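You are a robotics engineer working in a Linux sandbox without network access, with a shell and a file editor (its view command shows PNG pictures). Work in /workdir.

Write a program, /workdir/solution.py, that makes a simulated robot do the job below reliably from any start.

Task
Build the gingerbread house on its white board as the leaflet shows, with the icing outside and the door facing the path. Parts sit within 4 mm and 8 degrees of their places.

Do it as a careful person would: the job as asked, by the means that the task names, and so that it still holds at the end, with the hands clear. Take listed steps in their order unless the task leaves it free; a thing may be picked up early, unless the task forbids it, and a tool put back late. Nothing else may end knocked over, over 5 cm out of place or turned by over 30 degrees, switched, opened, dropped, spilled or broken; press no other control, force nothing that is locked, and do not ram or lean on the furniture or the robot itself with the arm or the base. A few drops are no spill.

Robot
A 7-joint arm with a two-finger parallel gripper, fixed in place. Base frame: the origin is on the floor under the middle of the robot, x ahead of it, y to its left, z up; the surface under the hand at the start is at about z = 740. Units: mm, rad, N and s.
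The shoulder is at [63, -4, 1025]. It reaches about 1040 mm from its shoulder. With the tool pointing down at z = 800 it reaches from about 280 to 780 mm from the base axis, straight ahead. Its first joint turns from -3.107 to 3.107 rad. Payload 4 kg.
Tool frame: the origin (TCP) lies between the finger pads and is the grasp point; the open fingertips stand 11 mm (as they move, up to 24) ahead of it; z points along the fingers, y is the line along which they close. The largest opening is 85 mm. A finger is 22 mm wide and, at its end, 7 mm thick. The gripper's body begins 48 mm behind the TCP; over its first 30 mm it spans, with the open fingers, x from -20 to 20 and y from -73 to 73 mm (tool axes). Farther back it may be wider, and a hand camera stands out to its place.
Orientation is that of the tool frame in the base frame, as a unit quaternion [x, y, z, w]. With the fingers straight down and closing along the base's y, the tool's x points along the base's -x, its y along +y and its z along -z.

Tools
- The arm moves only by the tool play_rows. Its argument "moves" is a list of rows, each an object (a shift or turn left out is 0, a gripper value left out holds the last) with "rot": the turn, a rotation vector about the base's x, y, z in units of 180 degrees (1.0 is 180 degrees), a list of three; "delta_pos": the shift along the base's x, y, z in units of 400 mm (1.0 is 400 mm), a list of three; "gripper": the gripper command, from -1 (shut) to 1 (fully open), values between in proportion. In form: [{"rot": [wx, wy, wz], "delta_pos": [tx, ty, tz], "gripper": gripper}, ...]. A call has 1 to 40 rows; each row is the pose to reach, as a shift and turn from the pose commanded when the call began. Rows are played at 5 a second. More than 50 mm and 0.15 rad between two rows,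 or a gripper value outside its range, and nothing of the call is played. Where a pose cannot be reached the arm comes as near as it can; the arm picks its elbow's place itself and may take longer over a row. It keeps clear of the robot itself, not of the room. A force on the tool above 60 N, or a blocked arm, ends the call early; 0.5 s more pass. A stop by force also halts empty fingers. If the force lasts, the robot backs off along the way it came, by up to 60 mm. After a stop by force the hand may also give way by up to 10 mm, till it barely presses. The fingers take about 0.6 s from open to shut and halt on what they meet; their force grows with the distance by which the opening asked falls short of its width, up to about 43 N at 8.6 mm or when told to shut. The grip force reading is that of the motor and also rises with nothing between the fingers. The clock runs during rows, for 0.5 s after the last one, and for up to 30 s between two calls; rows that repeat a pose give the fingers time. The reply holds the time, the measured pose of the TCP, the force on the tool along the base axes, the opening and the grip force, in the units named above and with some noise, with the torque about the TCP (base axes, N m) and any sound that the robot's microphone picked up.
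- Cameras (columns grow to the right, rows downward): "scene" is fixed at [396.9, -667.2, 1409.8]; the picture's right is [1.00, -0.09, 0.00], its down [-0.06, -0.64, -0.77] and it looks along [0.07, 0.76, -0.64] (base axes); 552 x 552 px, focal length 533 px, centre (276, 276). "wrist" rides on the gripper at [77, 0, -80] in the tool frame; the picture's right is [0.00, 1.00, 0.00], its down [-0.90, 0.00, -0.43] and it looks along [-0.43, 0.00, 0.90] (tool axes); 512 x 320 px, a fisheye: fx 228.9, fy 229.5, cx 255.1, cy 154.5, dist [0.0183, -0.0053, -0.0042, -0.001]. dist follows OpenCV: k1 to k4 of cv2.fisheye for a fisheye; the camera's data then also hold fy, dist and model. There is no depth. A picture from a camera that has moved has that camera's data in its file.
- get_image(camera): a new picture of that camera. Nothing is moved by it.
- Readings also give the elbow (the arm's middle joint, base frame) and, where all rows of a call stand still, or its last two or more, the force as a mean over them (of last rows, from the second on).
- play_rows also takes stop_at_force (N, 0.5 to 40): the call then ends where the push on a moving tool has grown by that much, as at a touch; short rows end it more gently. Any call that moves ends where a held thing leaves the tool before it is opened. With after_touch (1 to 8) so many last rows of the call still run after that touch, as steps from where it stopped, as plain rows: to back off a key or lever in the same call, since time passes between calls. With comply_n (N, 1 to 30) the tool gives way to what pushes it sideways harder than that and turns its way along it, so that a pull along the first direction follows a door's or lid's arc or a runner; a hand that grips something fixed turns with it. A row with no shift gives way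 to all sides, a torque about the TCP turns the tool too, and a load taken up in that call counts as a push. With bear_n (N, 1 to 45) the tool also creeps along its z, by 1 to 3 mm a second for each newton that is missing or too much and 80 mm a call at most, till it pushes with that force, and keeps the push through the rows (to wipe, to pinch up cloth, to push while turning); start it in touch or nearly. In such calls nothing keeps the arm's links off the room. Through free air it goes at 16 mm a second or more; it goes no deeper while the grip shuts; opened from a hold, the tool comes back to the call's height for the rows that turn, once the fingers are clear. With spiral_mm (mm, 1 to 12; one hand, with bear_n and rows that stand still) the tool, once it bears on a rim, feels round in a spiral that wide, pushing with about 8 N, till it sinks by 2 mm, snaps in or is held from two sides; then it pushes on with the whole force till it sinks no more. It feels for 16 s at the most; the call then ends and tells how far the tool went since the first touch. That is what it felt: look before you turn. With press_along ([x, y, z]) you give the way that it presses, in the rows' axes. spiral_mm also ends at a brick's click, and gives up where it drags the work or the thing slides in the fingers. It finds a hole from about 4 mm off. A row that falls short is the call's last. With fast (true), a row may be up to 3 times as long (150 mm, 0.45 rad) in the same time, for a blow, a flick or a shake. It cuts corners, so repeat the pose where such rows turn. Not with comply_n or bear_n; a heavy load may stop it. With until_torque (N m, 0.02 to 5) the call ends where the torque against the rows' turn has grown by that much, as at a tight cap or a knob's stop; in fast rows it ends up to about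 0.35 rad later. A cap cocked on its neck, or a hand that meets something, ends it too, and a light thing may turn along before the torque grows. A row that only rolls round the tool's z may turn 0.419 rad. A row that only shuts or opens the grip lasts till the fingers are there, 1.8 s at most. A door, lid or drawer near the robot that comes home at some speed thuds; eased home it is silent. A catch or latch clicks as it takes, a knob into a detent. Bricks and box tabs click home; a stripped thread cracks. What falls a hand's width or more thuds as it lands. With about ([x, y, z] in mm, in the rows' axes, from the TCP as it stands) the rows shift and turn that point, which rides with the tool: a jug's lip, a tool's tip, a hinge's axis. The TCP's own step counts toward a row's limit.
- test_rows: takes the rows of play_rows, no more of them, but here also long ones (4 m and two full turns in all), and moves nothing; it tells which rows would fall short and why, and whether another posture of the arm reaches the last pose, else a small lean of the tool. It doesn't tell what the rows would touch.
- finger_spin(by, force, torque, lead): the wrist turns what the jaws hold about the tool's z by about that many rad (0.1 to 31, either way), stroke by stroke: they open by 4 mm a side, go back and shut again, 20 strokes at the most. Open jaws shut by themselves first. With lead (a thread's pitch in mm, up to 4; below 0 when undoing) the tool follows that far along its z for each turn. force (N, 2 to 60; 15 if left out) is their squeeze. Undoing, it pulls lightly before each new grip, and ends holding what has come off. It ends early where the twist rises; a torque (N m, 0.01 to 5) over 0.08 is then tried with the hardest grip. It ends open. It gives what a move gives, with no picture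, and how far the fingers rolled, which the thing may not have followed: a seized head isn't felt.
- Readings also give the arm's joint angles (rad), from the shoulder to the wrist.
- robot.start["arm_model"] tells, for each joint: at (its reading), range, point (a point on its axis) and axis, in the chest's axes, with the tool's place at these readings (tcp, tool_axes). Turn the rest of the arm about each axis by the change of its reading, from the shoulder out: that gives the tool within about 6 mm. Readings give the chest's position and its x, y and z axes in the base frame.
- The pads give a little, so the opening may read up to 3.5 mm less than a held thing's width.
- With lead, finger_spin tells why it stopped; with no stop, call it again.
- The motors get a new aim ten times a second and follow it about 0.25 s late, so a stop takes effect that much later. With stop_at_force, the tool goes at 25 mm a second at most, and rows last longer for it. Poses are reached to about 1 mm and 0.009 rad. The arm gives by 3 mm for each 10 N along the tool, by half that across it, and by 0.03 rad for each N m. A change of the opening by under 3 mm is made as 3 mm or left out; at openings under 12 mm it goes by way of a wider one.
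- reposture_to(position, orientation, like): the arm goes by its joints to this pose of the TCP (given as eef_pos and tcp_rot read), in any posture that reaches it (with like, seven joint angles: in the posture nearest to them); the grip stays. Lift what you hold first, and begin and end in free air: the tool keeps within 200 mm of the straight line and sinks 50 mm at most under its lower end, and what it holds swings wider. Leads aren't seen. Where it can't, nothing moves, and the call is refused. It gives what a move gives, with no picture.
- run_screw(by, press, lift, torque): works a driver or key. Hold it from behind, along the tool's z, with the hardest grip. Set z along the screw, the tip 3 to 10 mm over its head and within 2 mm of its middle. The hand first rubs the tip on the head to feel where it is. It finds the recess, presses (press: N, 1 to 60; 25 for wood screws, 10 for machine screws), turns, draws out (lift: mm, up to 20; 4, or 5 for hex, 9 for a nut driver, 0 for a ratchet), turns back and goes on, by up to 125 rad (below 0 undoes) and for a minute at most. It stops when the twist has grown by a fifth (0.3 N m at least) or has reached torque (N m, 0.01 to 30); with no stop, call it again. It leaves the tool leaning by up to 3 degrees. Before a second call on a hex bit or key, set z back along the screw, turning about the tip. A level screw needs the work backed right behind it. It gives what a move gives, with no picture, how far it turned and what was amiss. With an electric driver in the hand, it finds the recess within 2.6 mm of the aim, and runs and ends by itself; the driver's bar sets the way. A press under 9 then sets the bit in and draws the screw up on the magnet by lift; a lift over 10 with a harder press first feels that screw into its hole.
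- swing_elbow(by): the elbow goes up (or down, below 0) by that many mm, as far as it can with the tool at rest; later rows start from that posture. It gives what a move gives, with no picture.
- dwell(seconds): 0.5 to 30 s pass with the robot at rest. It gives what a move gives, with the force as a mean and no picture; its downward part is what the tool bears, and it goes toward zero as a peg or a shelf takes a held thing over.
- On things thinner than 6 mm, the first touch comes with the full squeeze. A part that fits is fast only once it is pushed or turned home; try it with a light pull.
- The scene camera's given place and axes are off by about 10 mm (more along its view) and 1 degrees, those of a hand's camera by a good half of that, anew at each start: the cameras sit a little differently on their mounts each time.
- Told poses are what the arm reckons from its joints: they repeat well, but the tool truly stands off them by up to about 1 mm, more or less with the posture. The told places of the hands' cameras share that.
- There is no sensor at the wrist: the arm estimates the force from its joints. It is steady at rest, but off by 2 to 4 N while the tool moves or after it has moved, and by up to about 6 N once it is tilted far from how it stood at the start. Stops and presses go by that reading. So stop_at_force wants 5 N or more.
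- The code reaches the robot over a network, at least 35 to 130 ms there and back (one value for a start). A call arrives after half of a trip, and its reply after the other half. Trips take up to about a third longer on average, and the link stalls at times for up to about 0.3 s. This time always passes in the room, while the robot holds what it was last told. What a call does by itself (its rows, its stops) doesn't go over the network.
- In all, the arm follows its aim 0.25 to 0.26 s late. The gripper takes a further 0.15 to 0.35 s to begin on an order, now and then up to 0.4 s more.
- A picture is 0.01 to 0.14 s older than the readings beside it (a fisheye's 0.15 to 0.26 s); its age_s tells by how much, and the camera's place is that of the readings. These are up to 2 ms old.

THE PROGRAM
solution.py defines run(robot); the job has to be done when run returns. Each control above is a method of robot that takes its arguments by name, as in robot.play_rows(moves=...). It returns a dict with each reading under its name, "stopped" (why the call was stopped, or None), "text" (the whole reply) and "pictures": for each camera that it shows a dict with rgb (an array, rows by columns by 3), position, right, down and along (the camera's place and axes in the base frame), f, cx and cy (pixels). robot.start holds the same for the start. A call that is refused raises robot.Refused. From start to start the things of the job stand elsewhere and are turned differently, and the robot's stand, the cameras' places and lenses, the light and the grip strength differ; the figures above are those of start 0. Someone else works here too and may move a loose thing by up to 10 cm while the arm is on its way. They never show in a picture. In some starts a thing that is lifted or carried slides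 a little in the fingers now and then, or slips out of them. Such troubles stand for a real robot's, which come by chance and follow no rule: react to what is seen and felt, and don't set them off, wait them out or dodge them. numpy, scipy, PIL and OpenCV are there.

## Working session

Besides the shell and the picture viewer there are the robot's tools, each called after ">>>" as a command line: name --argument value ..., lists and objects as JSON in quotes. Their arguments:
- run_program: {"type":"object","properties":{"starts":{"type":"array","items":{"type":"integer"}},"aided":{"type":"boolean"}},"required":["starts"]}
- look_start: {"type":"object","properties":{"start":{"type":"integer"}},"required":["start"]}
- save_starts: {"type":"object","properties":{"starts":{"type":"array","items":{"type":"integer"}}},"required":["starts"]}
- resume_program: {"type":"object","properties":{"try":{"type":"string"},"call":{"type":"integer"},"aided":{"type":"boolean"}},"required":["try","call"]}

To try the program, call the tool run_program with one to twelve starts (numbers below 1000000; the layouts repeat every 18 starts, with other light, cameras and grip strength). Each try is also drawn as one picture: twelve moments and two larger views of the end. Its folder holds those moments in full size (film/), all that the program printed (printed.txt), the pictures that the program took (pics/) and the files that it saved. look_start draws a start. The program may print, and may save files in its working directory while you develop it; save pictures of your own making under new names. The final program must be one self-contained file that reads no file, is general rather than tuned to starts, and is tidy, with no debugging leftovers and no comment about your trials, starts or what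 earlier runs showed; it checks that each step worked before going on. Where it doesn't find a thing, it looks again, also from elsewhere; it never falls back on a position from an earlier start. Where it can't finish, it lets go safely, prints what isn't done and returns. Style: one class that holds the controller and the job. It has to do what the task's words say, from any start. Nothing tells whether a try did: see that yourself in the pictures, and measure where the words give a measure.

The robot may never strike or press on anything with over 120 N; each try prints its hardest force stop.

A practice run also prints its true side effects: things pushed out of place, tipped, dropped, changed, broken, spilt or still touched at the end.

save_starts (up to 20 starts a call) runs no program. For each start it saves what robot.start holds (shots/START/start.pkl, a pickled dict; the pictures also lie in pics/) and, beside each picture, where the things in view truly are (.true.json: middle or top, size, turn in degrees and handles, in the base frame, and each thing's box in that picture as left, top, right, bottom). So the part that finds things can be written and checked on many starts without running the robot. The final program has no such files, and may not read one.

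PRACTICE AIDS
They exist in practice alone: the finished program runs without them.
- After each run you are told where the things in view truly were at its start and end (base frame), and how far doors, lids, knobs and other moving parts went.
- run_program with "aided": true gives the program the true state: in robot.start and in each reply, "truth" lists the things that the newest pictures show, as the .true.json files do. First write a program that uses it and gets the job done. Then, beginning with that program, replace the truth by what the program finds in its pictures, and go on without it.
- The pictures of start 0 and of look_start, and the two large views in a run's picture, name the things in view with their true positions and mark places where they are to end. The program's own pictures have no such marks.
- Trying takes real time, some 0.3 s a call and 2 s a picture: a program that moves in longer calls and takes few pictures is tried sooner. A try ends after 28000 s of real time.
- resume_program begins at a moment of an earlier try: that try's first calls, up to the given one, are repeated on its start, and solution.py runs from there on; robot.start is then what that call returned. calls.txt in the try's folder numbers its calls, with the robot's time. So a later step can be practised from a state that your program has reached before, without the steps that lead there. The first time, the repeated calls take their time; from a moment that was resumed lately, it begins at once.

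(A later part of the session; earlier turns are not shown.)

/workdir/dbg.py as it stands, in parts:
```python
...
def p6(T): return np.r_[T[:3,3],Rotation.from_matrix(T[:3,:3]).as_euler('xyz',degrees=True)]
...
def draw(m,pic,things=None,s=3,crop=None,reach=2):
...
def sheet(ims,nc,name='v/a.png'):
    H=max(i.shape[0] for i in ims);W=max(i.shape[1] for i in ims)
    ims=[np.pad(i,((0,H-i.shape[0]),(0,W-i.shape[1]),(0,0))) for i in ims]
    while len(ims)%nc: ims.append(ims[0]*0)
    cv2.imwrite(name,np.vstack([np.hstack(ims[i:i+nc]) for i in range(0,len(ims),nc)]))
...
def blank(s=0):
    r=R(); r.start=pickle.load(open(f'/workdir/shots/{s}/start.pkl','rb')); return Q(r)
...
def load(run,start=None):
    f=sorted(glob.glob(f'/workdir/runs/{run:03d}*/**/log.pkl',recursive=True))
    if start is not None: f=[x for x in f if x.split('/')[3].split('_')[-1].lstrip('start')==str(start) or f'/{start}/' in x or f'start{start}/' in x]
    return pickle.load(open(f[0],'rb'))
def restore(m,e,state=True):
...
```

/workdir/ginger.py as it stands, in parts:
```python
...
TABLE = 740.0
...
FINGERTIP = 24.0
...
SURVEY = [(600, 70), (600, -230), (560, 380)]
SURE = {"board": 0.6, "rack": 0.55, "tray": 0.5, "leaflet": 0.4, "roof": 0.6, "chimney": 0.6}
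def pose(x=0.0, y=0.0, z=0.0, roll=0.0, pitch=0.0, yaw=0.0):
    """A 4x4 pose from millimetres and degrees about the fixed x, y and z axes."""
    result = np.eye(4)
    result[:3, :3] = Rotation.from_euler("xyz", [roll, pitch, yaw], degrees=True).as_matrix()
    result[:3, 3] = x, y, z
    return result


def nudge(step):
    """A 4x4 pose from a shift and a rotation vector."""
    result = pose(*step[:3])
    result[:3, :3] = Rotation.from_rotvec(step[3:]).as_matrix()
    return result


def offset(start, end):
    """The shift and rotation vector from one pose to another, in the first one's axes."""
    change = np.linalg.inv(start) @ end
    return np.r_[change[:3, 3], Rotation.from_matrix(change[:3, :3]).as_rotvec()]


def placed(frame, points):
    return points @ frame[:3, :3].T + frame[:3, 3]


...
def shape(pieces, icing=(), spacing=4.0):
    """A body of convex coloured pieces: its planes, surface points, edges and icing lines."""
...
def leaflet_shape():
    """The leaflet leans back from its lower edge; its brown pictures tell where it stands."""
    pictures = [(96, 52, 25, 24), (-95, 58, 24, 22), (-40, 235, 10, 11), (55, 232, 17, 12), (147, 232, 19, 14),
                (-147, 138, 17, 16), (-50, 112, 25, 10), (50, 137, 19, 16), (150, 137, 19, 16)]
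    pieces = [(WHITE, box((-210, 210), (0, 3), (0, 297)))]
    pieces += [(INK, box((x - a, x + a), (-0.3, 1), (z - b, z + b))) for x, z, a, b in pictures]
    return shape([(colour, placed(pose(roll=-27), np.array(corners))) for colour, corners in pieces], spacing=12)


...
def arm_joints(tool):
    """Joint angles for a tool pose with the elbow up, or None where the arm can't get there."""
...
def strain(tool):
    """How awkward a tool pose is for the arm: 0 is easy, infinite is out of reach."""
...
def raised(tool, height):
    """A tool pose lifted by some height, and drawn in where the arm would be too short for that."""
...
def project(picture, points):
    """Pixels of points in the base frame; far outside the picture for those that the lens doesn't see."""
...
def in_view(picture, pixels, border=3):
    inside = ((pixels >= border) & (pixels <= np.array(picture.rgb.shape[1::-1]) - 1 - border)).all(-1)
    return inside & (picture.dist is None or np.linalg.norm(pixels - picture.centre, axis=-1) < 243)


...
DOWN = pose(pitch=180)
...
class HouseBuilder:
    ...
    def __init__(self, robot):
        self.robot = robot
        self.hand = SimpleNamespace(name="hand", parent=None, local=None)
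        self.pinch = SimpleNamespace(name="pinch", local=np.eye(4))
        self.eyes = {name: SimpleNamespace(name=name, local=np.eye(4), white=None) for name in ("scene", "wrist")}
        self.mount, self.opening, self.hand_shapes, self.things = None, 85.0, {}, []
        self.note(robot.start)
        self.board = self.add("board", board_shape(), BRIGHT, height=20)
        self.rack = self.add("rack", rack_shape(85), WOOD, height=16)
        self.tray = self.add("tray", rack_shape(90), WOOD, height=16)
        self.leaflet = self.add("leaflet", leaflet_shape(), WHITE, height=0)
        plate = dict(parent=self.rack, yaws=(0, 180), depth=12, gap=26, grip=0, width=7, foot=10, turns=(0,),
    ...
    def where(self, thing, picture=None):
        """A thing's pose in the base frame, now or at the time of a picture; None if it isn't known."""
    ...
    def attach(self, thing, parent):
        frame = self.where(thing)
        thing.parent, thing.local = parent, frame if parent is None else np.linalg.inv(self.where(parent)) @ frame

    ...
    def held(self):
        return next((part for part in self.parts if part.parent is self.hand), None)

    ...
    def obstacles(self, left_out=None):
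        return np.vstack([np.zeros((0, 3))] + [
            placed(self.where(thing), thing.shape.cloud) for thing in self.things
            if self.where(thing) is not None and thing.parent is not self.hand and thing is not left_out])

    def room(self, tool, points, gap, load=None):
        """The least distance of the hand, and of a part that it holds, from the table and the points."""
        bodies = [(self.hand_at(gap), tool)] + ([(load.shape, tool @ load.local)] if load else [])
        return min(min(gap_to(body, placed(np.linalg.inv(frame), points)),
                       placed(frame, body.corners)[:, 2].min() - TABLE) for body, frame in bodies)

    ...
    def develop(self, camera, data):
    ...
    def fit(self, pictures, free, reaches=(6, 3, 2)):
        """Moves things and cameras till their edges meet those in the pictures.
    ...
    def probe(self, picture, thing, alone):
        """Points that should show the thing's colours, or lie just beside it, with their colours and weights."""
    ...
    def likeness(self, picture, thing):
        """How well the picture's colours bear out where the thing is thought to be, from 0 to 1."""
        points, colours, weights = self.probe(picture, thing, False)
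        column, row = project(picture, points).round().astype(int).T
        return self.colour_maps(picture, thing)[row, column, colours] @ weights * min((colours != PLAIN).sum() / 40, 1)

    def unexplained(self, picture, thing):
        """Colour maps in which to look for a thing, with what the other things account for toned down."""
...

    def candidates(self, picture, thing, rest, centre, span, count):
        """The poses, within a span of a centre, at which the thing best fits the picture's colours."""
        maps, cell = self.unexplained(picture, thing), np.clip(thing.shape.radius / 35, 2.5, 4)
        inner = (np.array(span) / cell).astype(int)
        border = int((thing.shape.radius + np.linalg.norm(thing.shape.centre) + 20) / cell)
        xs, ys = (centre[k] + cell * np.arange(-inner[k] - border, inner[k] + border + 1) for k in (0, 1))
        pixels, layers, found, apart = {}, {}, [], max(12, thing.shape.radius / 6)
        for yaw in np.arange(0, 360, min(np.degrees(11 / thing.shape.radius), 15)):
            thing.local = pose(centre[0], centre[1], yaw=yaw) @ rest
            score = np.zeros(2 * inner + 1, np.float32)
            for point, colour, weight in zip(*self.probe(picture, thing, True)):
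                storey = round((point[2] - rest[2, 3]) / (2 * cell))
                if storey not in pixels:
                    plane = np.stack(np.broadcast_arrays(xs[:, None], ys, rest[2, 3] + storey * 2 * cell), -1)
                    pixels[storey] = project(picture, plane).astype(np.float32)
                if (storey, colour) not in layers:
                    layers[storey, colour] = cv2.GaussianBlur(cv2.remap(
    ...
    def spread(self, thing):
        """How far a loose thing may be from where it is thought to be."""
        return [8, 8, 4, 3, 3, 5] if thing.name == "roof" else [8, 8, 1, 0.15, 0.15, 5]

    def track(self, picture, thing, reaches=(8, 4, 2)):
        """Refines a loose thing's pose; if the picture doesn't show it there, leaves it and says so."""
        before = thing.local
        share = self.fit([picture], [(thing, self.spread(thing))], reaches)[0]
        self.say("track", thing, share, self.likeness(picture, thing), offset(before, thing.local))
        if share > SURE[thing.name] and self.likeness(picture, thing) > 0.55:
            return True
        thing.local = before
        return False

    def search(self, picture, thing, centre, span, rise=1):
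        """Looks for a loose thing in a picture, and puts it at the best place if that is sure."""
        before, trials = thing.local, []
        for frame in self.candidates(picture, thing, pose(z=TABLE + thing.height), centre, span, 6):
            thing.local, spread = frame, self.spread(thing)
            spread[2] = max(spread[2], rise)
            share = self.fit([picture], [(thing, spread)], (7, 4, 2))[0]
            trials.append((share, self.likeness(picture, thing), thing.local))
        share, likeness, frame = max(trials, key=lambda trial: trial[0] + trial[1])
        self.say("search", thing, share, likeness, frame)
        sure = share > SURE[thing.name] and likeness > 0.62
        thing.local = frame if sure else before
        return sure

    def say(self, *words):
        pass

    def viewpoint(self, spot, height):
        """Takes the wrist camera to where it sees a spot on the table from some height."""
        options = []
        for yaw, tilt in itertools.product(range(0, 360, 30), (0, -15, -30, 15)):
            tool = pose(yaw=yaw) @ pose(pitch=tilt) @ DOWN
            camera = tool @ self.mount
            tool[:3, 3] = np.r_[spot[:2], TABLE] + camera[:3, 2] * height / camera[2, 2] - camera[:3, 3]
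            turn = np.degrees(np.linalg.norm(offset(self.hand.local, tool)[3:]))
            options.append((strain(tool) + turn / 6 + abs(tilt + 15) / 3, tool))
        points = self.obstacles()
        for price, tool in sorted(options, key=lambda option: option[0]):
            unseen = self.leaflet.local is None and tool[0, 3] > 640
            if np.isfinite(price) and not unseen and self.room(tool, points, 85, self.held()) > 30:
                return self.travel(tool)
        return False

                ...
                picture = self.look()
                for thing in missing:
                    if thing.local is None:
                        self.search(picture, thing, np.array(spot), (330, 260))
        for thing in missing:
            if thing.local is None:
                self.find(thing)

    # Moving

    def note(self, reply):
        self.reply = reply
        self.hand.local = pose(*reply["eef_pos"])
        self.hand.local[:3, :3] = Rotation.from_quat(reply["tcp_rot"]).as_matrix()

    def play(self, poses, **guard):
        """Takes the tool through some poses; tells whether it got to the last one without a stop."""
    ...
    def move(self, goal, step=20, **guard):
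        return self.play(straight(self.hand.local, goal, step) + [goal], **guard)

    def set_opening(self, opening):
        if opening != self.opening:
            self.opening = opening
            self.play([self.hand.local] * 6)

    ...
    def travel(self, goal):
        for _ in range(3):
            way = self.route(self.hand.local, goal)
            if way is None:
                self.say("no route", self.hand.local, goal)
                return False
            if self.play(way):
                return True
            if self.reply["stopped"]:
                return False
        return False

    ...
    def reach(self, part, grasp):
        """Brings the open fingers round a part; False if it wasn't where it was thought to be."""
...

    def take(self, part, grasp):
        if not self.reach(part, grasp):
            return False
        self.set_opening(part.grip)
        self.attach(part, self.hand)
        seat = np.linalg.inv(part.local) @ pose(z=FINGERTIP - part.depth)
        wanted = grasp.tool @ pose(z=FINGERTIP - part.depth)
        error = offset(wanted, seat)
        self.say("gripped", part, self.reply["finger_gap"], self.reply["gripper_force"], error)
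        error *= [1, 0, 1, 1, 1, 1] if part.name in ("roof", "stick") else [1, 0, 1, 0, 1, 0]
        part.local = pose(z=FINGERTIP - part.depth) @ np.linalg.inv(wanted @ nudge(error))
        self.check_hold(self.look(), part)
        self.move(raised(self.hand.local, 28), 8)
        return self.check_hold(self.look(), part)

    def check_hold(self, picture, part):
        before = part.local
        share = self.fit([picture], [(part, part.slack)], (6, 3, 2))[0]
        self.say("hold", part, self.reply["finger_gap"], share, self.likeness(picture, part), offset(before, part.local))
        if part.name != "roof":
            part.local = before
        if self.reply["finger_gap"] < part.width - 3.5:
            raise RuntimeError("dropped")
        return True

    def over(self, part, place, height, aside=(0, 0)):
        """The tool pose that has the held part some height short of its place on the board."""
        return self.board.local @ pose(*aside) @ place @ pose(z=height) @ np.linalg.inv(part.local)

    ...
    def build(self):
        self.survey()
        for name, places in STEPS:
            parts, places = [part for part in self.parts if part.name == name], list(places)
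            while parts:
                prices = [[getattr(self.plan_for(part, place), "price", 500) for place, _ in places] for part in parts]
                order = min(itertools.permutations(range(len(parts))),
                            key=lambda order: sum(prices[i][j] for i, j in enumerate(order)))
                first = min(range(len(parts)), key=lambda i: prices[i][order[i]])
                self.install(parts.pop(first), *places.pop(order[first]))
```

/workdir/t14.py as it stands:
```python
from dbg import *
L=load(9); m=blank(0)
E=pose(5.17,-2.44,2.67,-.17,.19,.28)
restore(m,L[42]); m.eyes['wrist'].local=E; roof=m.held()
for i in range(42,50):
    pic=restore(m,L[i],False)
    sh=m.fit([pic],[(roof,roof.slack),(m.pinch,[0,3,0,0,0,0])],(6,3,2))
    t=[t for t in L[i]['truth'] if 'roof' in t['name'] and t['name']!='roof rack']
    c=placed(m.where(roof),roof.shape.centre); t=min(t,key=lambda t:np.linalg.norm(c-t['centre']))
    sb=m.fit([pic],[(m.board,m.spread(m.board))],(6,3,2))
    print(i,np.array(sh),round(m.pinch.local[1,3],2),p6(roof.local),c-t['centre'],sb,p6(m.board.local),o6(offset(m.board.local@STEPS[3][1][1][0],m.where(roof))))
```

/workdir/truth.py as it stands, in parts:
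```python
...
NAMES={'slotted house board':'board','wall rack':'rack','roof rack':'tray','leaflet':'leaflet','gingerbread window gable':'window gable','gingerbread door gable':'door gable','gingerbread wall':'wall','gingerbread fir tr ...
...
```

```bash
cd /workdir && sed -i 's/SimpleNamespace(name="pinch", local=np.eye(4))/SimpleNamespace(name="pinch", number=None, local=np.eye(4))/' ginger.py && python t14.py
cat > t15.py <<'EOF'
from dbg import *
L=load(9); m=blank(0)
restore(m,L[11]); m.eyes['wrist'].local=pose(5.17,-2.44,2.67,-.17,.19,.28)
m.leaflet.local=pose(843,197,740,yaw=-80)@pose(y=-96.5)
ims=[]
for i in (0,6,7,2):
    p=restore(m,L[i],False); print(m.fit([p],[(m.leaflet,[8,8,1,.1,.1,3])],(8,4,2)),p6(m.leaflet.local),m.likeness(p,m.leaflet)); ims.append(draw(m,p,[m.leaflet],s=2))
sheet(ims,2)
EOF
python t15.py
```

```text
42 [0.92 0.92] 4.24 [   0.31    0.91   32.8  -179.35   -0.02  -88.91] [-0.15  0.74  0.77] [np.float64(0.9716859716859718)] [532.54 158.07 759.75   0.21  -0.12  55.77] [ 210.11 -201.97   58.96  -37.99  -14.78  -40.93]
43 [0.93 0.93] 3.76 [  -0.01    0.87   33.27 -179.13   -0.03  -88.92] [ 0.27  0.54 -0.07] [np.float64(0.9023521026372059)] [532.36 157.89 759.46   0.38  -0.2   55.73] [ 210.61 -183.31   80.31  -37.77  -15.05  -40.76]
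44 [0.85 0.85] 4.21 [   0.1     0.87   33.06 -179.29    0.16  -88.82] [0.14 1.1  0.73] [np.float64(0.9255447941888619)] [531.42 155.28 761.13  -0.02  -0.16  55.26] [ 1.17 -2.57 39.61 -1.53 -0.08 -0.46]
45 [0.87 0.87] 4.09 [   0.03    0.88   33.12 -179.18    0.1   -88.85] [-0.55  0.93  1.14] [np.float64(0.8278443113772455)] [531.12 155.14 760.7   -0.02  -0.12  55.14] [ 0.65 -1.04 19.69 -1.83  0.24  0.24]
46 [0.85 0.85] 4.35 [  -0.71    0.64   32.93 -175.04    0.93  -89.05] [-0.49  1.27  0.65] [np.float64(0.8262243285939969)] [531.74 155.88 760.37  -0.25  -0.02  54.97] [ 1.41 -0.81  6.96  2.35 -1.63  0.08]
47 [0.83 0.83] 4.15 [  -0.82    0.64   33.08 -174.87    1.01  -89.  ] [0.28 0.65 0.53] [np.float64(0.8613622664255576)] [531.35 155.22 760.61  -0.29  -0.03  55.06] [ 0.66 -0.53 40.24  2.45 -1.3   0.25]
48 [0.88 0.88] 4.34 [  -0.7     0.67   32.9  -174.96    0.98  -88.99] [-0.11  0.82  0.91] [np.float64(0.8983580922595777)] [530.93 155.16 760.34  -0.42  -0.03  55.07] [ 0.64 -0.76 19.62 -2.18  0.31  0.01]
49 [0.86 0.86] 4.65 [  -1.11    0.47   32.49 -172.26    1.83  -88.75] [-1.    0.51  0.93] [np.float64(0.8680956306677658)] [531.17 155.56 760.33  -0.46   0.01  55.  ] [ 1.6  -0.6   6.92  0.61 -2.17 -0.39]
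[np.float64(0.6875)] [752.35 180.01 742.16   0.    -0.07 -79.39] 0.8486886127442257
[np.float64(0.673469387755102)] [750.94 179.27 743.57  -0.02  -0.06 -79.76] 0.819094569482755
[np.float64(0.6347305389221557)] [749.94 179.21 743.35  -0.06  -0.06 -79.87] 0.8605462190143457
[np.float64(0.6885245901639344)] [749.3  181.76 744.16  -0.06  -0.13 -79.76] 0.7801226611152409
```

View /workdir/v/a.png

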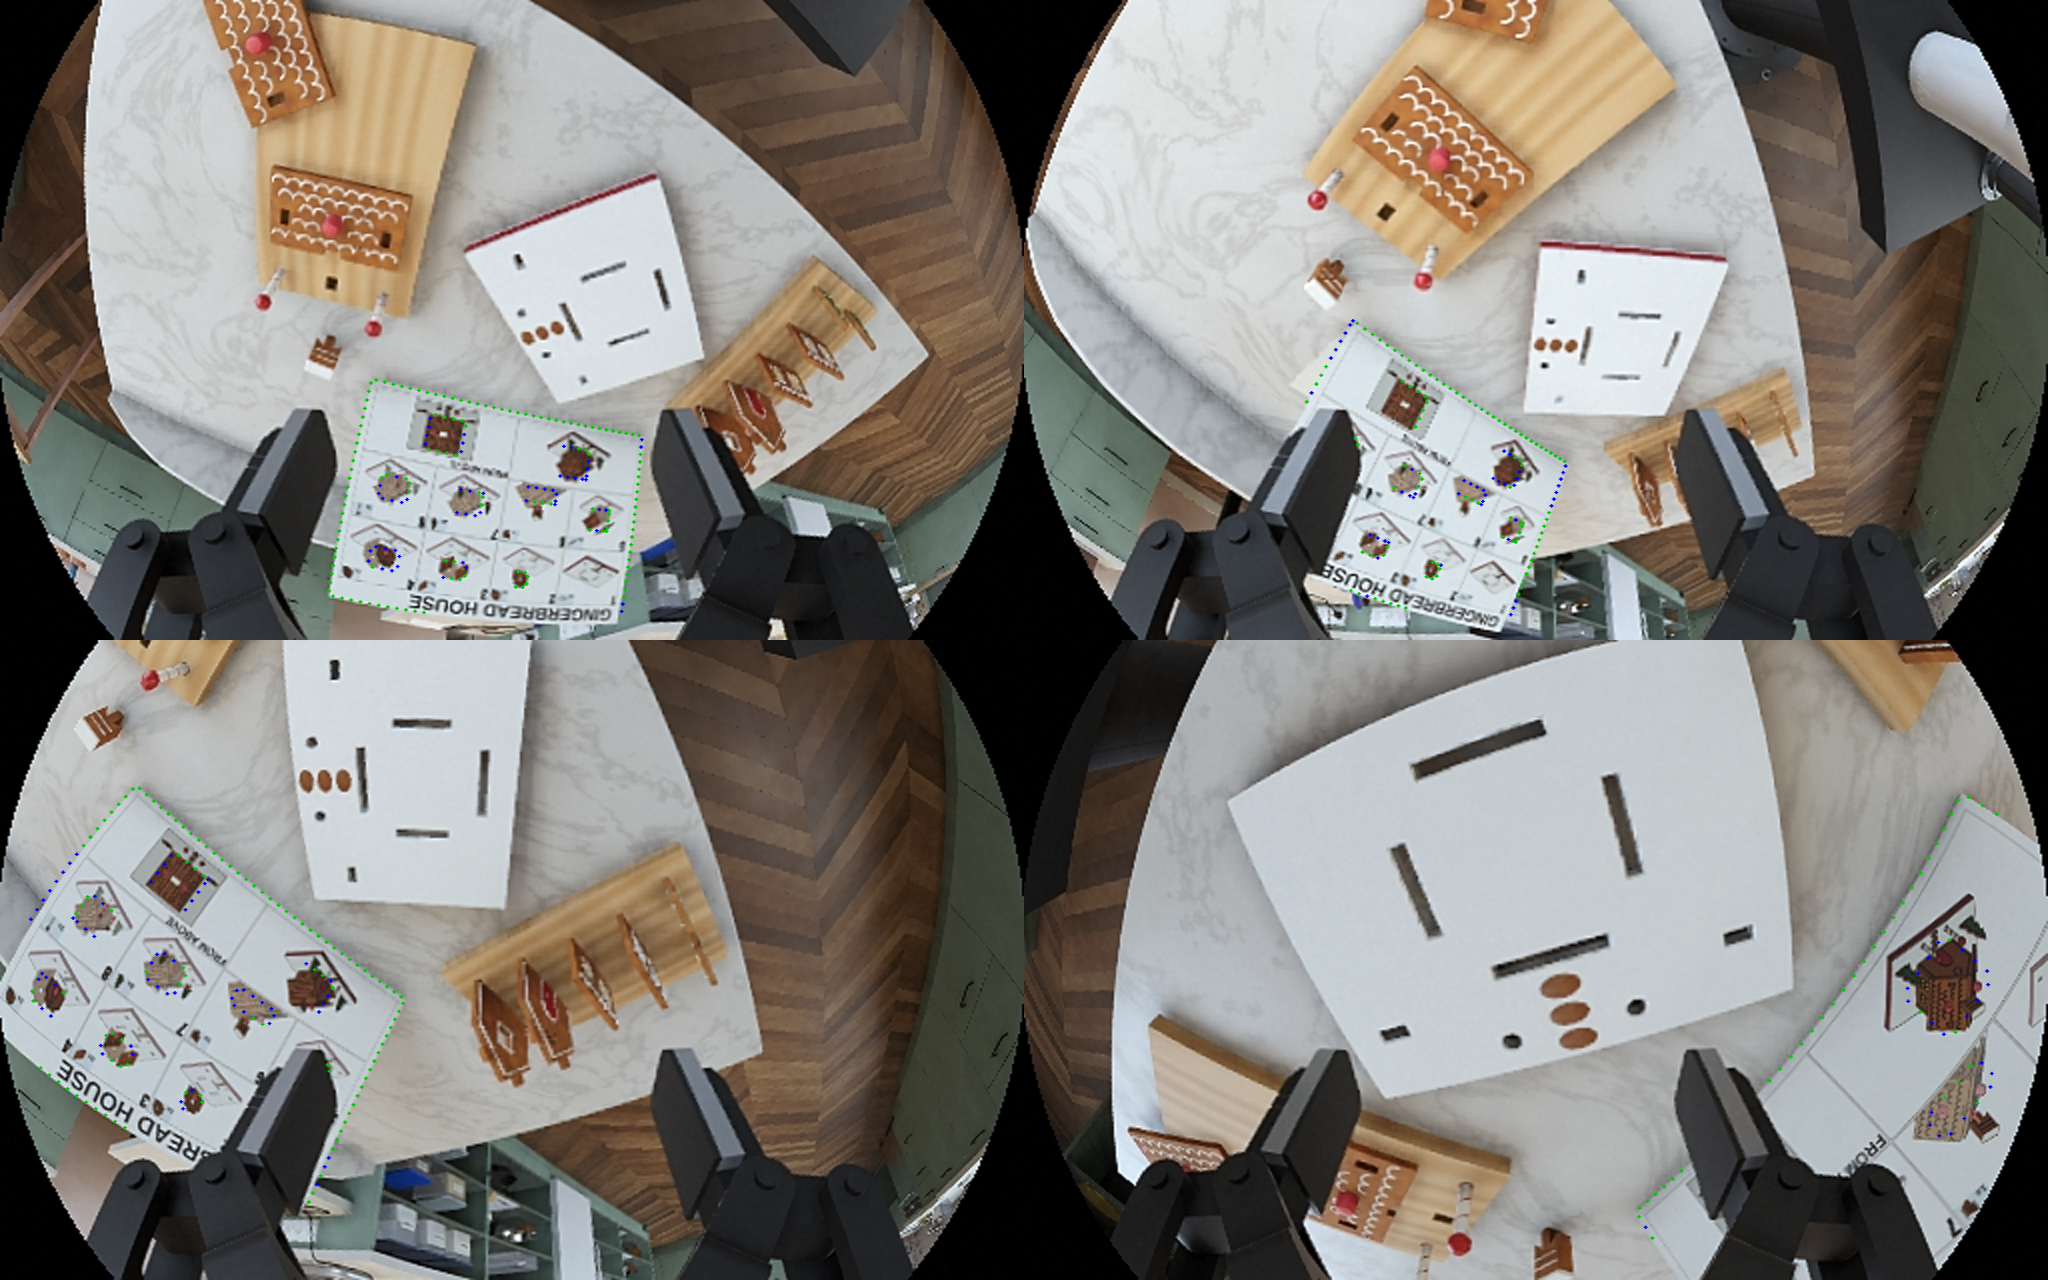

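```bash
cd /workdir && python - <<'EOF'
s=open('ginger.py').read()
def rep(a,b):
    global s
    assert s.count(a)==1,(s.count(a),a)
    s=s.replace(a,b)
def between(a,b,new):
    global s
    i=s.index(a); j=s.index(b,i); s=s[:i]+new+s[j:]
rep('''        for yaw in np.arange(0, 360, min(np.degrees(11 / thing.shape.radius), 15)):
''','''        yaws = (-130, -50) if thing is self.leaflet else (0, 360)
        for yaw in np.arange(*yaws, min(np.degrees(11 / thing.shape.radius), 15)):
''')
rep('''def candidates(self, picture, thing, rest, centre, span, count):''','''def candidates(self, picture, maps, thing, rest, centre, span, count):''')
rep('''        maps, cell = self.unexplained(picture, thing), np.clip(thing.shape.radius / 35, 2.5, 4)
''','''        cell = np.clip(thing.shape.radius / 35, 2.5, 4)
''')
between("    def track(self","    def say(",'''    def track(self, picture, thing, reaches=(8, 4, 2)):
        """Refines a loose thing's pose; if the picture doesn't show it there, leaves it and says so."""
        before = thing.local
        share = self.fit([picture], [(thing, self.spread(thing))], reaches)[0]
        self.say("track", thing, share, self.likeness(picture, thing), offset(before, thing.local))
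        if share > SURE[thing.name] and self.likeness(picture, thing) > 0.4:
            return True
        thing.local = before
        return False

    def search(self, picture, thing, centre, span, rise=1):
        """Looks for a loose thing in a picture, and puts it at the best place if that is sure."""
        before, trials, maps = thing.local, [], self.unexplained(picture, thing)
        for frame in self.candidates(picture, maps, thing, pose(z=TABLE + thing.height), centre, span, 6):
            thing.local, spread = frame, self.spread(thing)
            spread[2] = max(spread[2], rise)
            share = self.fit([picture], [(thing, spread)], (7, 4, 2))[0]
            points, colours, weights = self.probe(picture, thing, True)
            column, row = np.clip(project(picture, points).round().astype(int), 0, np.array(maps.shape[1::-1]) - 1).T
            likeness = np.where(in_view(picture, project(picture, points)), maps[row, column, colours], 0.35) @ weights
            trials.append((share, likeness, thing.local))
        share, likeness, frame = max(trials, key=lambda trial: trial[0] + trial[1])
        self.say("search", thing, share, likeness, frame)
        sure = share > SURE[thing.name] and likeness > 0.62
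        thing.local = frame if sure else before
        return sure

''')
between("    def viewpoint(","    # Moving",'''    def viewpoint(self, spot, height, roll=None):
        """Takes the wrist camera to where it sees a spot on the table from some height."""
        options, roll = [], self.reply["joint angles"][6] if roll is None else roll
        for yaw, tilt in itertools.product(range(0, 360, 15), (0, -15, -30, 15)):
            tool = pose(yaw=yaw) @ pose(pitch=tilt) @ DOWN
            camera = tool @ self.mount
            tool[:3, 3] = np.r_[spot[:2], TABLE] + camera[:3, 2] * height / camera[2, 2] - camera[:3, 3]
            if np.isfinite(strain(tool)) and (self.leaflet.local is not None or tool[0, 3] < 640):
                options.append((strain(tool) + 15 * abs(arm_joints(tool)[6] - roll) + abs(tilt + 10) / 2, tool))
        points = self.obstacles()
        for _, tool in sorted(options, key=lambda option: option[0]):
            if self.room(tool, points, self.reply["finger_gap"], self.held()) > 30:
                return self.travel(tool)
        return False

    def find(self, thing, rise=1):
        """Looks for a loose thing that isn't where it was thought to be: near there first, then all over."""
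        views = [] if thing.local is None else [(thing.local[:2, 3], 330)]
        for spot, height in views + [(np.array(spot), 400) for spot in SURVEY]:
            if self.viewpoint(spot, height):
                picture = self.look()
                if self.search(picture, thing, spot, (280, 280), rise):
                    return picture
        picture = self.look("scene")
        if not self.search(picture, thing, np.array(SURVEY[0]), (350, 550), 12):
            raise RuntimeError(f"the {thing.name} is nowhere to be seen")
        return picture

    def calibrate(self, overview):
        """Finds how the wrist camera really sits, from views of the board with the hand turned about."""
        eye = self.eyes["wrist"]
        for _ in range(4):
            pictures, middle = [overview], self.board.local[:2, 3]
            self.board.local = pose(*middle, TABLE + self.board.height,
                                    yaw=np.degrees(np.arctan2(self.board.local[1, 0], self.board.local[0, 0])))
            side = np.sign(self.reply["joint angles"][6])
            for height, roll, shift in ((270, 1.8, (-30, 50)), (230, 0, (-60, 0)), (230, -1.8, (-30, -50))):
                if not self.viewpoint(middle + shift, height, roll * side):
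                    continue
                pictures.append(self.look())
                others, self.things = self.things, [self.board]
                self.fit(pictures, [(eye, [5, 5, 8, 0.7, 0.7, 0.7]), (self.board, [10, 10, 0, 0, 0, 3])],
                         (20, 12, 6, 3, 2))
                shares = [self.fit([picture], [(eye, [0] * 6)], (2,))[0] for picture in pictures]
                self.things = others
                self.say("calibrate", eye, shares, eye.local, self.board.local)
                if min(shares) < 0.65:
                    break
            else:
                if len(pictures) > 2:
                    return pictures
            eye.local = np.eye(4)
            overview = self.find(self.board, 12)
        raise RuntimeError("the wrist camera's views of the board don't agree")

    def survey(self):
        """Finds the board and the leaflet, calibrates the wrist camera, and then finds all the rest."""
        self.develop("wrist", self.robot.start["pictures"]["wrist"])
        self.eyes["wrist"].white = None
        overview = self.find(self.board, 12)
        if not self.search(overview, self.leaflet, np.array([820, 100]), (150, 300), 12):
            self.find(self.leaflet, 12)
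        pictures = self.calibrate(overview)
        self.fit(pictures, [(self.leaflet, self.spread(self.leaflet))], (8, 4, 2))
        loose = [self.parts[6], self.parts[7], self.tray, self.parts[8], self.rack]
        for spot in SURVEY[1:]:
            if self.viewpoint(spot, 400):
                pictures.append(self.look())
                for thing in loose:
                    if thing.local is None and (thing is self.rack) == (spot is SURVEY[2]):
                        self.search(pictures[-1], thing, np.array(spot), (330, 260))
        for thing in loose:
            if thing.local is None:
                pictures.append(self.find(thing))
        eye = self.eyes["wrist"]
        leaflet, self.leaflet.local = self.leaflet.local, None
        shares = self.fit(pictures, [(eye, [2, 2, 2, 0.4, 0.4, 0.4])]
                          + [(thing, self.spread(thing)) for thing in loose + [self.board]], (4, 3, 2))
        self.leaflet.local = leaflet
        self.say("survey", shares, eye.local)

''')
rep("            if self.play(way):\n","            if self.play(way + [goal] * 2):\n")
between("    def take(","    def over(",'''    def take(self, part, grasp):
        if not self.reach(part, grasp):
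            return False
        self.set_opening(part.grip)
        self.attach(part, self.hand)
        seat = np.linalg.inv(part.local) @ pose(z=FINGERTIP - part.depth)
        wanted = grasp.tool @ pose(z=FINGERTIP - part.depth)
        error = offset(wanted, seat)
        self.say("gripped", part, self.reply["finger_gap"], self.reply["gripper_force"], error)
        error *= [1, 0, 1, 1, 1, 1] if part.name in ("roof", "stick") else [1, 0, 1, 0, 1, 0]
        part.local = pose(z=FINGERTIP - part.depth) @ np.linalg.inv(wanted @ nudge(error))
        self.pinch.local = pose(y=0.33 * max(self.reply["gripper_force"], 0) ** (2 / 3))
        self.check_hold(self.look(), part)
        self.move(raised(self.hand.local, 28), 8)
        return self.check_hold(self.look(), part)

    def check_hold(self, picture, part):
        before = part.local
        share = self.fit([picture], [(part, part.slack), (self.pinch, [0, 1, 0, 0, 0, 0])], (6, 3, 2))[0]
        self.say("hold", part, self.reply["finger_gap"], share, self.likeness(picture, part), offset(before, part.local), self.pinch.local[1, 3])
        if self.reply["finger_gap"] < part.width - 3.5:
            raise RuntimeError("dropped")
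        return True

''')
rep('''            parts, places = [part for part in self.parts if part.name == name], list(places)
''','''            parts = [part for part in self.parts if part.name == name and part.parent is not self.board]
            places = [entry for entry in places if not any(
                part.parent is self.board and np.allclose(part.local, entry[0] @ pose(yaw=turn))
                for part in self.parts if part.name == name for turn in part.turns)]
''')
rep('''        self.survey()
        for name''','''        if self.rack.local is None:
            self.survey()
        for name''')
rep('''        load.shape''' if False else '''        self.reply = reply
''','''        self.reply = reply
''')
open('ginger.py','w').write(s)
EOF
cat > dev.py <<'EOF'
import ginger,pickle,traceback,sys,time,copy,os,json,glob
import numpy as np
from ginger import *
from truth import NAMES,tpose
np.set_printoptions(suppress=True,precision=2,linewidth=200)
def p6(T): return np.r_[T[:3,3],Rotation.from_matrix(T[:3,:3]).as_euler('xyz',degrees=True)]
class Counted:
    def __init__(s,robot): s._r=robot; s.n=0; s.start=robot.start; s.Refused=robot.Refused
    def __getattr__(s,k):
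        f=getattr(s._r,k)
        def g(**kw):
            s.n+=1; o=f(**kw)
            for line in o.get('text','').split('\n'):
                if any(w in line.lower() for w in('sound','heard','thud','click','crack','left','slip')) : print('   TEXT',s.n,line[:200])
            return o
        return g
class Dev(HouseBuilder):
    def __init__(s,robot):
        s.log=[];s.truth=None;s.t0=time.time();s.last={}
        super().__init__(Counted(robot))
    def state(s):
        return [(None if t.parent is None else getattr(t.parent,'number',-1),t.local) for t in s.things],{k:(e.local,e.white) for k,e in s.eyes.items()},s.mount,s.pinch.local,s.opening
    def look(s,camera='wrist'):
        o=s.robot.get_image(camera=camera); d=o['pictures'][camera]
        f=sys._getframe(1); h=s.held()
        pic=s.develop(camera,d)
        d=dict(d); d['rgb']=np.asarray(d['rgb'],np.uint8)
        s.log.append(dict(tag=f.f_code.co_name,call=s.robot.n,camera=camera,data=d,truth=o.get('truth'),reply={k:v for k,v in s.reply.items() if k not in('pictures','truth')},state=s.state()))
        print(f"#{len(s.log)-1} c{s.robot.n} t={s.reply['clock']:.0f} {f.f_code.co_name} {camera} real={time.time()-s.t0:.0f} q={np.array(s.reply['joint angles']).round(1)}")
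        for t in o.get('truth') or []:
            n=NAMES.get(t['name'])
            if n is None: continue
            c=[x for x in s.things if x.name==n and s.where(x) is not None]
            if not c or n=='leaflet': continue
            x=min(c,key=lambda x:np.linalg.norm(placed(s.where(x),x.shape.centre)-t['centre']))
            e=placed(s.where(x),x.shape.centre)-t['centre']
            if x is h or np.linalg.norm(e)>4 and np.linalg.norm(e-s.last.get(x.number,0))>2: print('     TRUTH',n,t['centre'],t['yaw'],t['tilt'],'mine-true',e.round(1))
            s.last[x.number]=e
        return pic
    def say(s,*w):
        o=[]
        for x in w:
            if isinstance(x,SimpleNamespace): o.append(x.name)
            elif isinstance(x,np.ndarray) and x.shape==(4,4): o.append(str(p6(x)))
            elif isinstance(x,np.ndarray) and x.shape==(6,): o.append(str(np.r_[x[:3],np.degrees(x[3:])]))
            elif isinstance(x,float): o.append(f'{x:.2f}')
            elif isinstance(x,list): o.append(str(np.array(x)))
            else: o.append(str(x).replace('\n',' | '))
        print('  ',*o)
def run(robot):
    out=sys.stdout; sys.stdout=open('dev.txt','w',buffering=1)
    b=Dev(robot)
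    if robot.start['clock']>1:
        r,i=json.load(open('/workdir/resume.json'))
        e=pickle.load(open(glob.glob(f'/workdir/runs/{r:03d}*/log.pkl')[0],'rb'))[i]
        th,eyes,b.mount,b.pinch.local,b.opening=e['state']; b.robot.n=e['call']
        for t,(p,l) in zip(b.things,th): t.parent=None if p is None else b.hand if p==-1 else b.things[p]; t.local=l
        for k,(l,w) in eyes.items(): b.eyes[k].local=l; b.eyes[k].white=w
    msg='done'
    try: b.build()
    except Exception: traceback.print_exc(file=sys.stdout); msg=traceback.format_exc()[-300:]; b.look(); b.look('scene')
    else: b.look('scene')
    pickle.dump(b.log,open('log.pkl','wb'))
    sys.stdout=out; print(msg)
EOF
cat > solution.py <<'EOF'
import sys
sys.path.insert(0,'/workdir')
from dev import run
EOF
python - <<'EOF'
import sys; sys.path.insert(0,'/workdir')
from dbg import *
L=load(9); m=blank(0); restore(m,L[0]); 
for i in (0,6,7):
    for t in m.things:
        if t.parent is None: t.local=None
    p=restore(m,L[i],False)
    m.search(p,m.board,np.array(SURVEY[0]),(280,280),12)
    m.search(p,m.leaflet,np.array([820,100]),(150,300),12)
    for t in [m.parts[6],m.parts[7],m.tray,m.parts[8],m.rack]: m.search(p,t,np.array(SURVEY[0]),(330,500),5)
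EOF
```

```text
   search board 0.99 0.75 [533.19 147.61 763.46  -0.07   0.03  55.35]
   search leaflet 0.66 0.83 [756.13 173.86 742.91  -0.06   0.09 -78.58]
   search roof 0.92 0.94 [ 567.02 -144.29  761.32   -0.74   -0.55  -77.06]
   search roof 0.94 0.77 [ 429.36 -265.59  762.66   -0.84    0.26 -137.73]
   search tray 0.85 0.80 [ 527.77 -153.37  761.08   -0.01   -0.06  -77.1 ]
   search chimney 0.95 0.93 [ 759.13 -103.61  738.67   -0.01    0.02  -89.68]
   search rack 0.86 0.61 [483.43 432.79 755.4    0.01  -0.11 -86.29]
   search board 1.00 0.72 [537.   150.85 763.37  -0.03  -0.13  55.32]
   search leaflet 0.75 0.70 [758.41 179.08 743.    -0.08   0.15 -79.03]
   search roof 0.91 0.93 [ 570.42 -141.43  759.93   -0.1    -0.34  -77.02]
   search roof 0.34 0.57 [639.76 532.91 758.09   3.01  -4.8   63.86]
   search tray 0.74 0.79 [ 529.75 -149.24  762.32   -0.02    0.01  -77.57]
   search chimney 0.94 0.97 [761.65 -97.77 736.73  -0.02  -0.   -91.35]
   search rack 0.64 0.57 [486.48 433.33 759.04   0.1    0.04  93.88]
   search board 1.00 0.75 [537.27 150.5  764.32  -0.08  -0.09  55.34]
   search leaflet 0.60 0.78 [755.35 175.07 747.98   0.04  -0.   -79.25]
   search roof 0.40 0.67 [550.51 451.79 770.95  10.89  -4.96   2.55]
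   search roof 0.40 0.67 [550.51 451.79 770.95  10.89  -4.96   2.55]
   search tray 0.47 0.57 [517.79   1.52 761.26   0.01  -0.02 -92.96]
   search chimney 0.86 0.85 [ 760.53 -104.19  739.77    0.02    0.     86.67]
   search rack 0.83 0.70 [487.29 434.08 757.63   0.08  -0.14 -86.31]
```

>>> run_program --starts '[0,1]' --aided true

```text
start 0: the program ran to its end; ended at 248 s after 138 calls; force stops 0; side effects: wj roof1 is still touched; picture: runs/011_start0/film.png
truly, at the start (base frame, mm): slotted house board middle [532.0, 155.0, 750.0], turned 55.0 degrees; gingerbread window gable middle [602.0, 445.0, 807.0], turned -86.0 degrees; gingerbread door gable middle [542.0, 442.0, 807.0], turned -86.0 degrees; gingerbread wall middle [482.0, 438.0, 783.0], turned -86.0 degrees; gingerbread roof middle [564.0, -139.0, 768.0], turned -77.0 degrees; gingerbread fir tree middle [360.0, 472.0, 784.0], turned -86.0 degrees; peppermint stick middle [634.0, -62.0, 781.0], turned -77.0 degrees; gingerbread wall middle [422.0, 434.0, 783.0], turned -86.0 degrees; gingerbread roof middle [426.0, -261.0, 768.0], turned -138.0 degrees; gingerbread fir tree middle [365.0, 388.0, 784.0], turned -86.0 degrees; peppermint stick middle [661.0, -179.0, 781.0], turned -77.0 degrees; gingerbread chimney middle [749.0, -99.0, 767.0], turned -90.0 degrees; wall rack middle [482.0, 438.0, 748.0], turned -86.0 degrees
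truly, at the end (base frame, mm): slotted house board middle [532.0, 155.0, 750.0], turned 55.0 degrees; gingerbread window gable middle [468.0, 200.0, 811.0], turned -125.0 degrees; gingerbread door gable middle [562.0, 135.0, 811.0], turned 55.0 degrees; gingerbread wall middle [546.0, 207.0, 787.0], turned 145.0 degrees; gingerbread roof middle [564.0, -139.0, 768.0], turned -77.0 degrees; gingerbread fir tree middle [360.0, 472.0, 784.0], turned -86.0 degrees; peppermint stick middle [634.0, -62.0, 781.0], turned -77.0 degrees; gingerbread wall middle [487.0, 123.0, 787.0], turned -35.0 degrees; gingerbread roof middle [479.0, 111.0, 879.0], turned -35.0 degrees; gingerbread fir tree middle [366.0, 388.0, 784.0], turned -86.0 degrees; peppermint stick middle [661.0, -179.0, 781.0], turned -77.0 degrees; gingerbread chimney middle [749.0, -99.0, 767.0], turned -90.0 degrees; roof rack middle [525.0, -148.0, 748.0], turned -77.0 degrees; wall rack middle [483.0, 438.0, 748.0], turned -86.0 degrees; leaflet middle [843.0, 197.0, 873.0], turned -80.0 degrees
b.build()
         ~~~~~~~^^
  File "/workdir/ginger.py", line 1001, in build
    self.install(parts.pop(first), *places.pop(order[first]))
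    ~~~~~~~~~~~~^^^^^^^^^^^^^^^^^^^^^^^^^^^^^^^^^^^^^^^^^^^^^
  File "/workdir/ginger.py", line 977, in install
    raise RuntimeError("jam")
RuntimeError: jam

start 1: the program ran to its end; ended at 456 s after 235 calls; force stops 0; side effects: none; picture: runs/011_start1/film.png
truly, at the start (base frame, mm): slotted house board middle [508.0, 170.0, 750.0], turned 103.0 degrees; gingerbread window gable middle [663.0, 454.0, 807.0], turned -84.0 degrees; gingerbread door gable middle [603.0, 448.0, 807.0], turned -84.0 degrees; gingerbread wall middle [544.0, 441.0, 783.0], turned -84.0 degrees; gingerbread roof middle [584.0, -200.0, 768.0], turned 86.0 degrees; gingerbread fir tree middle [420.0, 471.0, 784.0], turned -84.0 degrees; peppermint stick middle [669.0, -60.0, 781.0], turned -87.0 degrees; gingerbread wall middle [484.0, 435.0, 783.0], turned -84.0 degrees; gingerbread roof middle [439.0, -169.0, 768.0], turned -165.0 degrees; gingerbread fir tree middle [429.0, 387.0, 784.0], turned -84.0 degrees; peppermint stick middle [675.0, -180.0, 781.0], turned -87.0 degrees; gingerbread chimney middle [815.0, -86.0, 767.0], turned -42.0 degrees; roof rack middle [547.0, -127.0, 748.0], turned -87.0 degrees
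truly, at the end (base frame, mm): slotted house board middle [508.0, 170.0, 750.0], turned 103.0 degrees; gingerbread window gable middle [438.0, 153.0, 811.0], turned -77.0 degrees; gingerbread door gable middle [542.0, 178.0, 811.0], turned 103.0 degrees; gingerbread roof middle [499.0, 124.0, 851.0], turned 13.0 degrees; gingerbread fir tree middle [539.0, 279.0, 788.0], turned 103.0 degrees; peppermint stick middle [594.0, 153.0, 785.0], turned -67.0 degrees; gingerbread wall middle [478.0, 216.0, 787.0], turned -167.0 degrees; gingerbread roof middle [480.0, 207.0, 851.0], turned -167.0 degrees; gingerbread fir tree middle [584.0, 85.0, 788.0], turned 103.0 degrees; peppermint stick middle [578.0, 223.0, 785.0], turned -50.0 degrees; gingerbread chimney middle [489.0, 164.0, 883.0], turned -77.0 degrees; leaflet middle [891.0, 215.0, 873.0], turned -86.0 degrees; roof rack middle [552.0, -139.0, 748.0], turned -89.0 degrees; wall rack middle [544.0, 441.0, 748.0], turned -84.0 degrees
done
```

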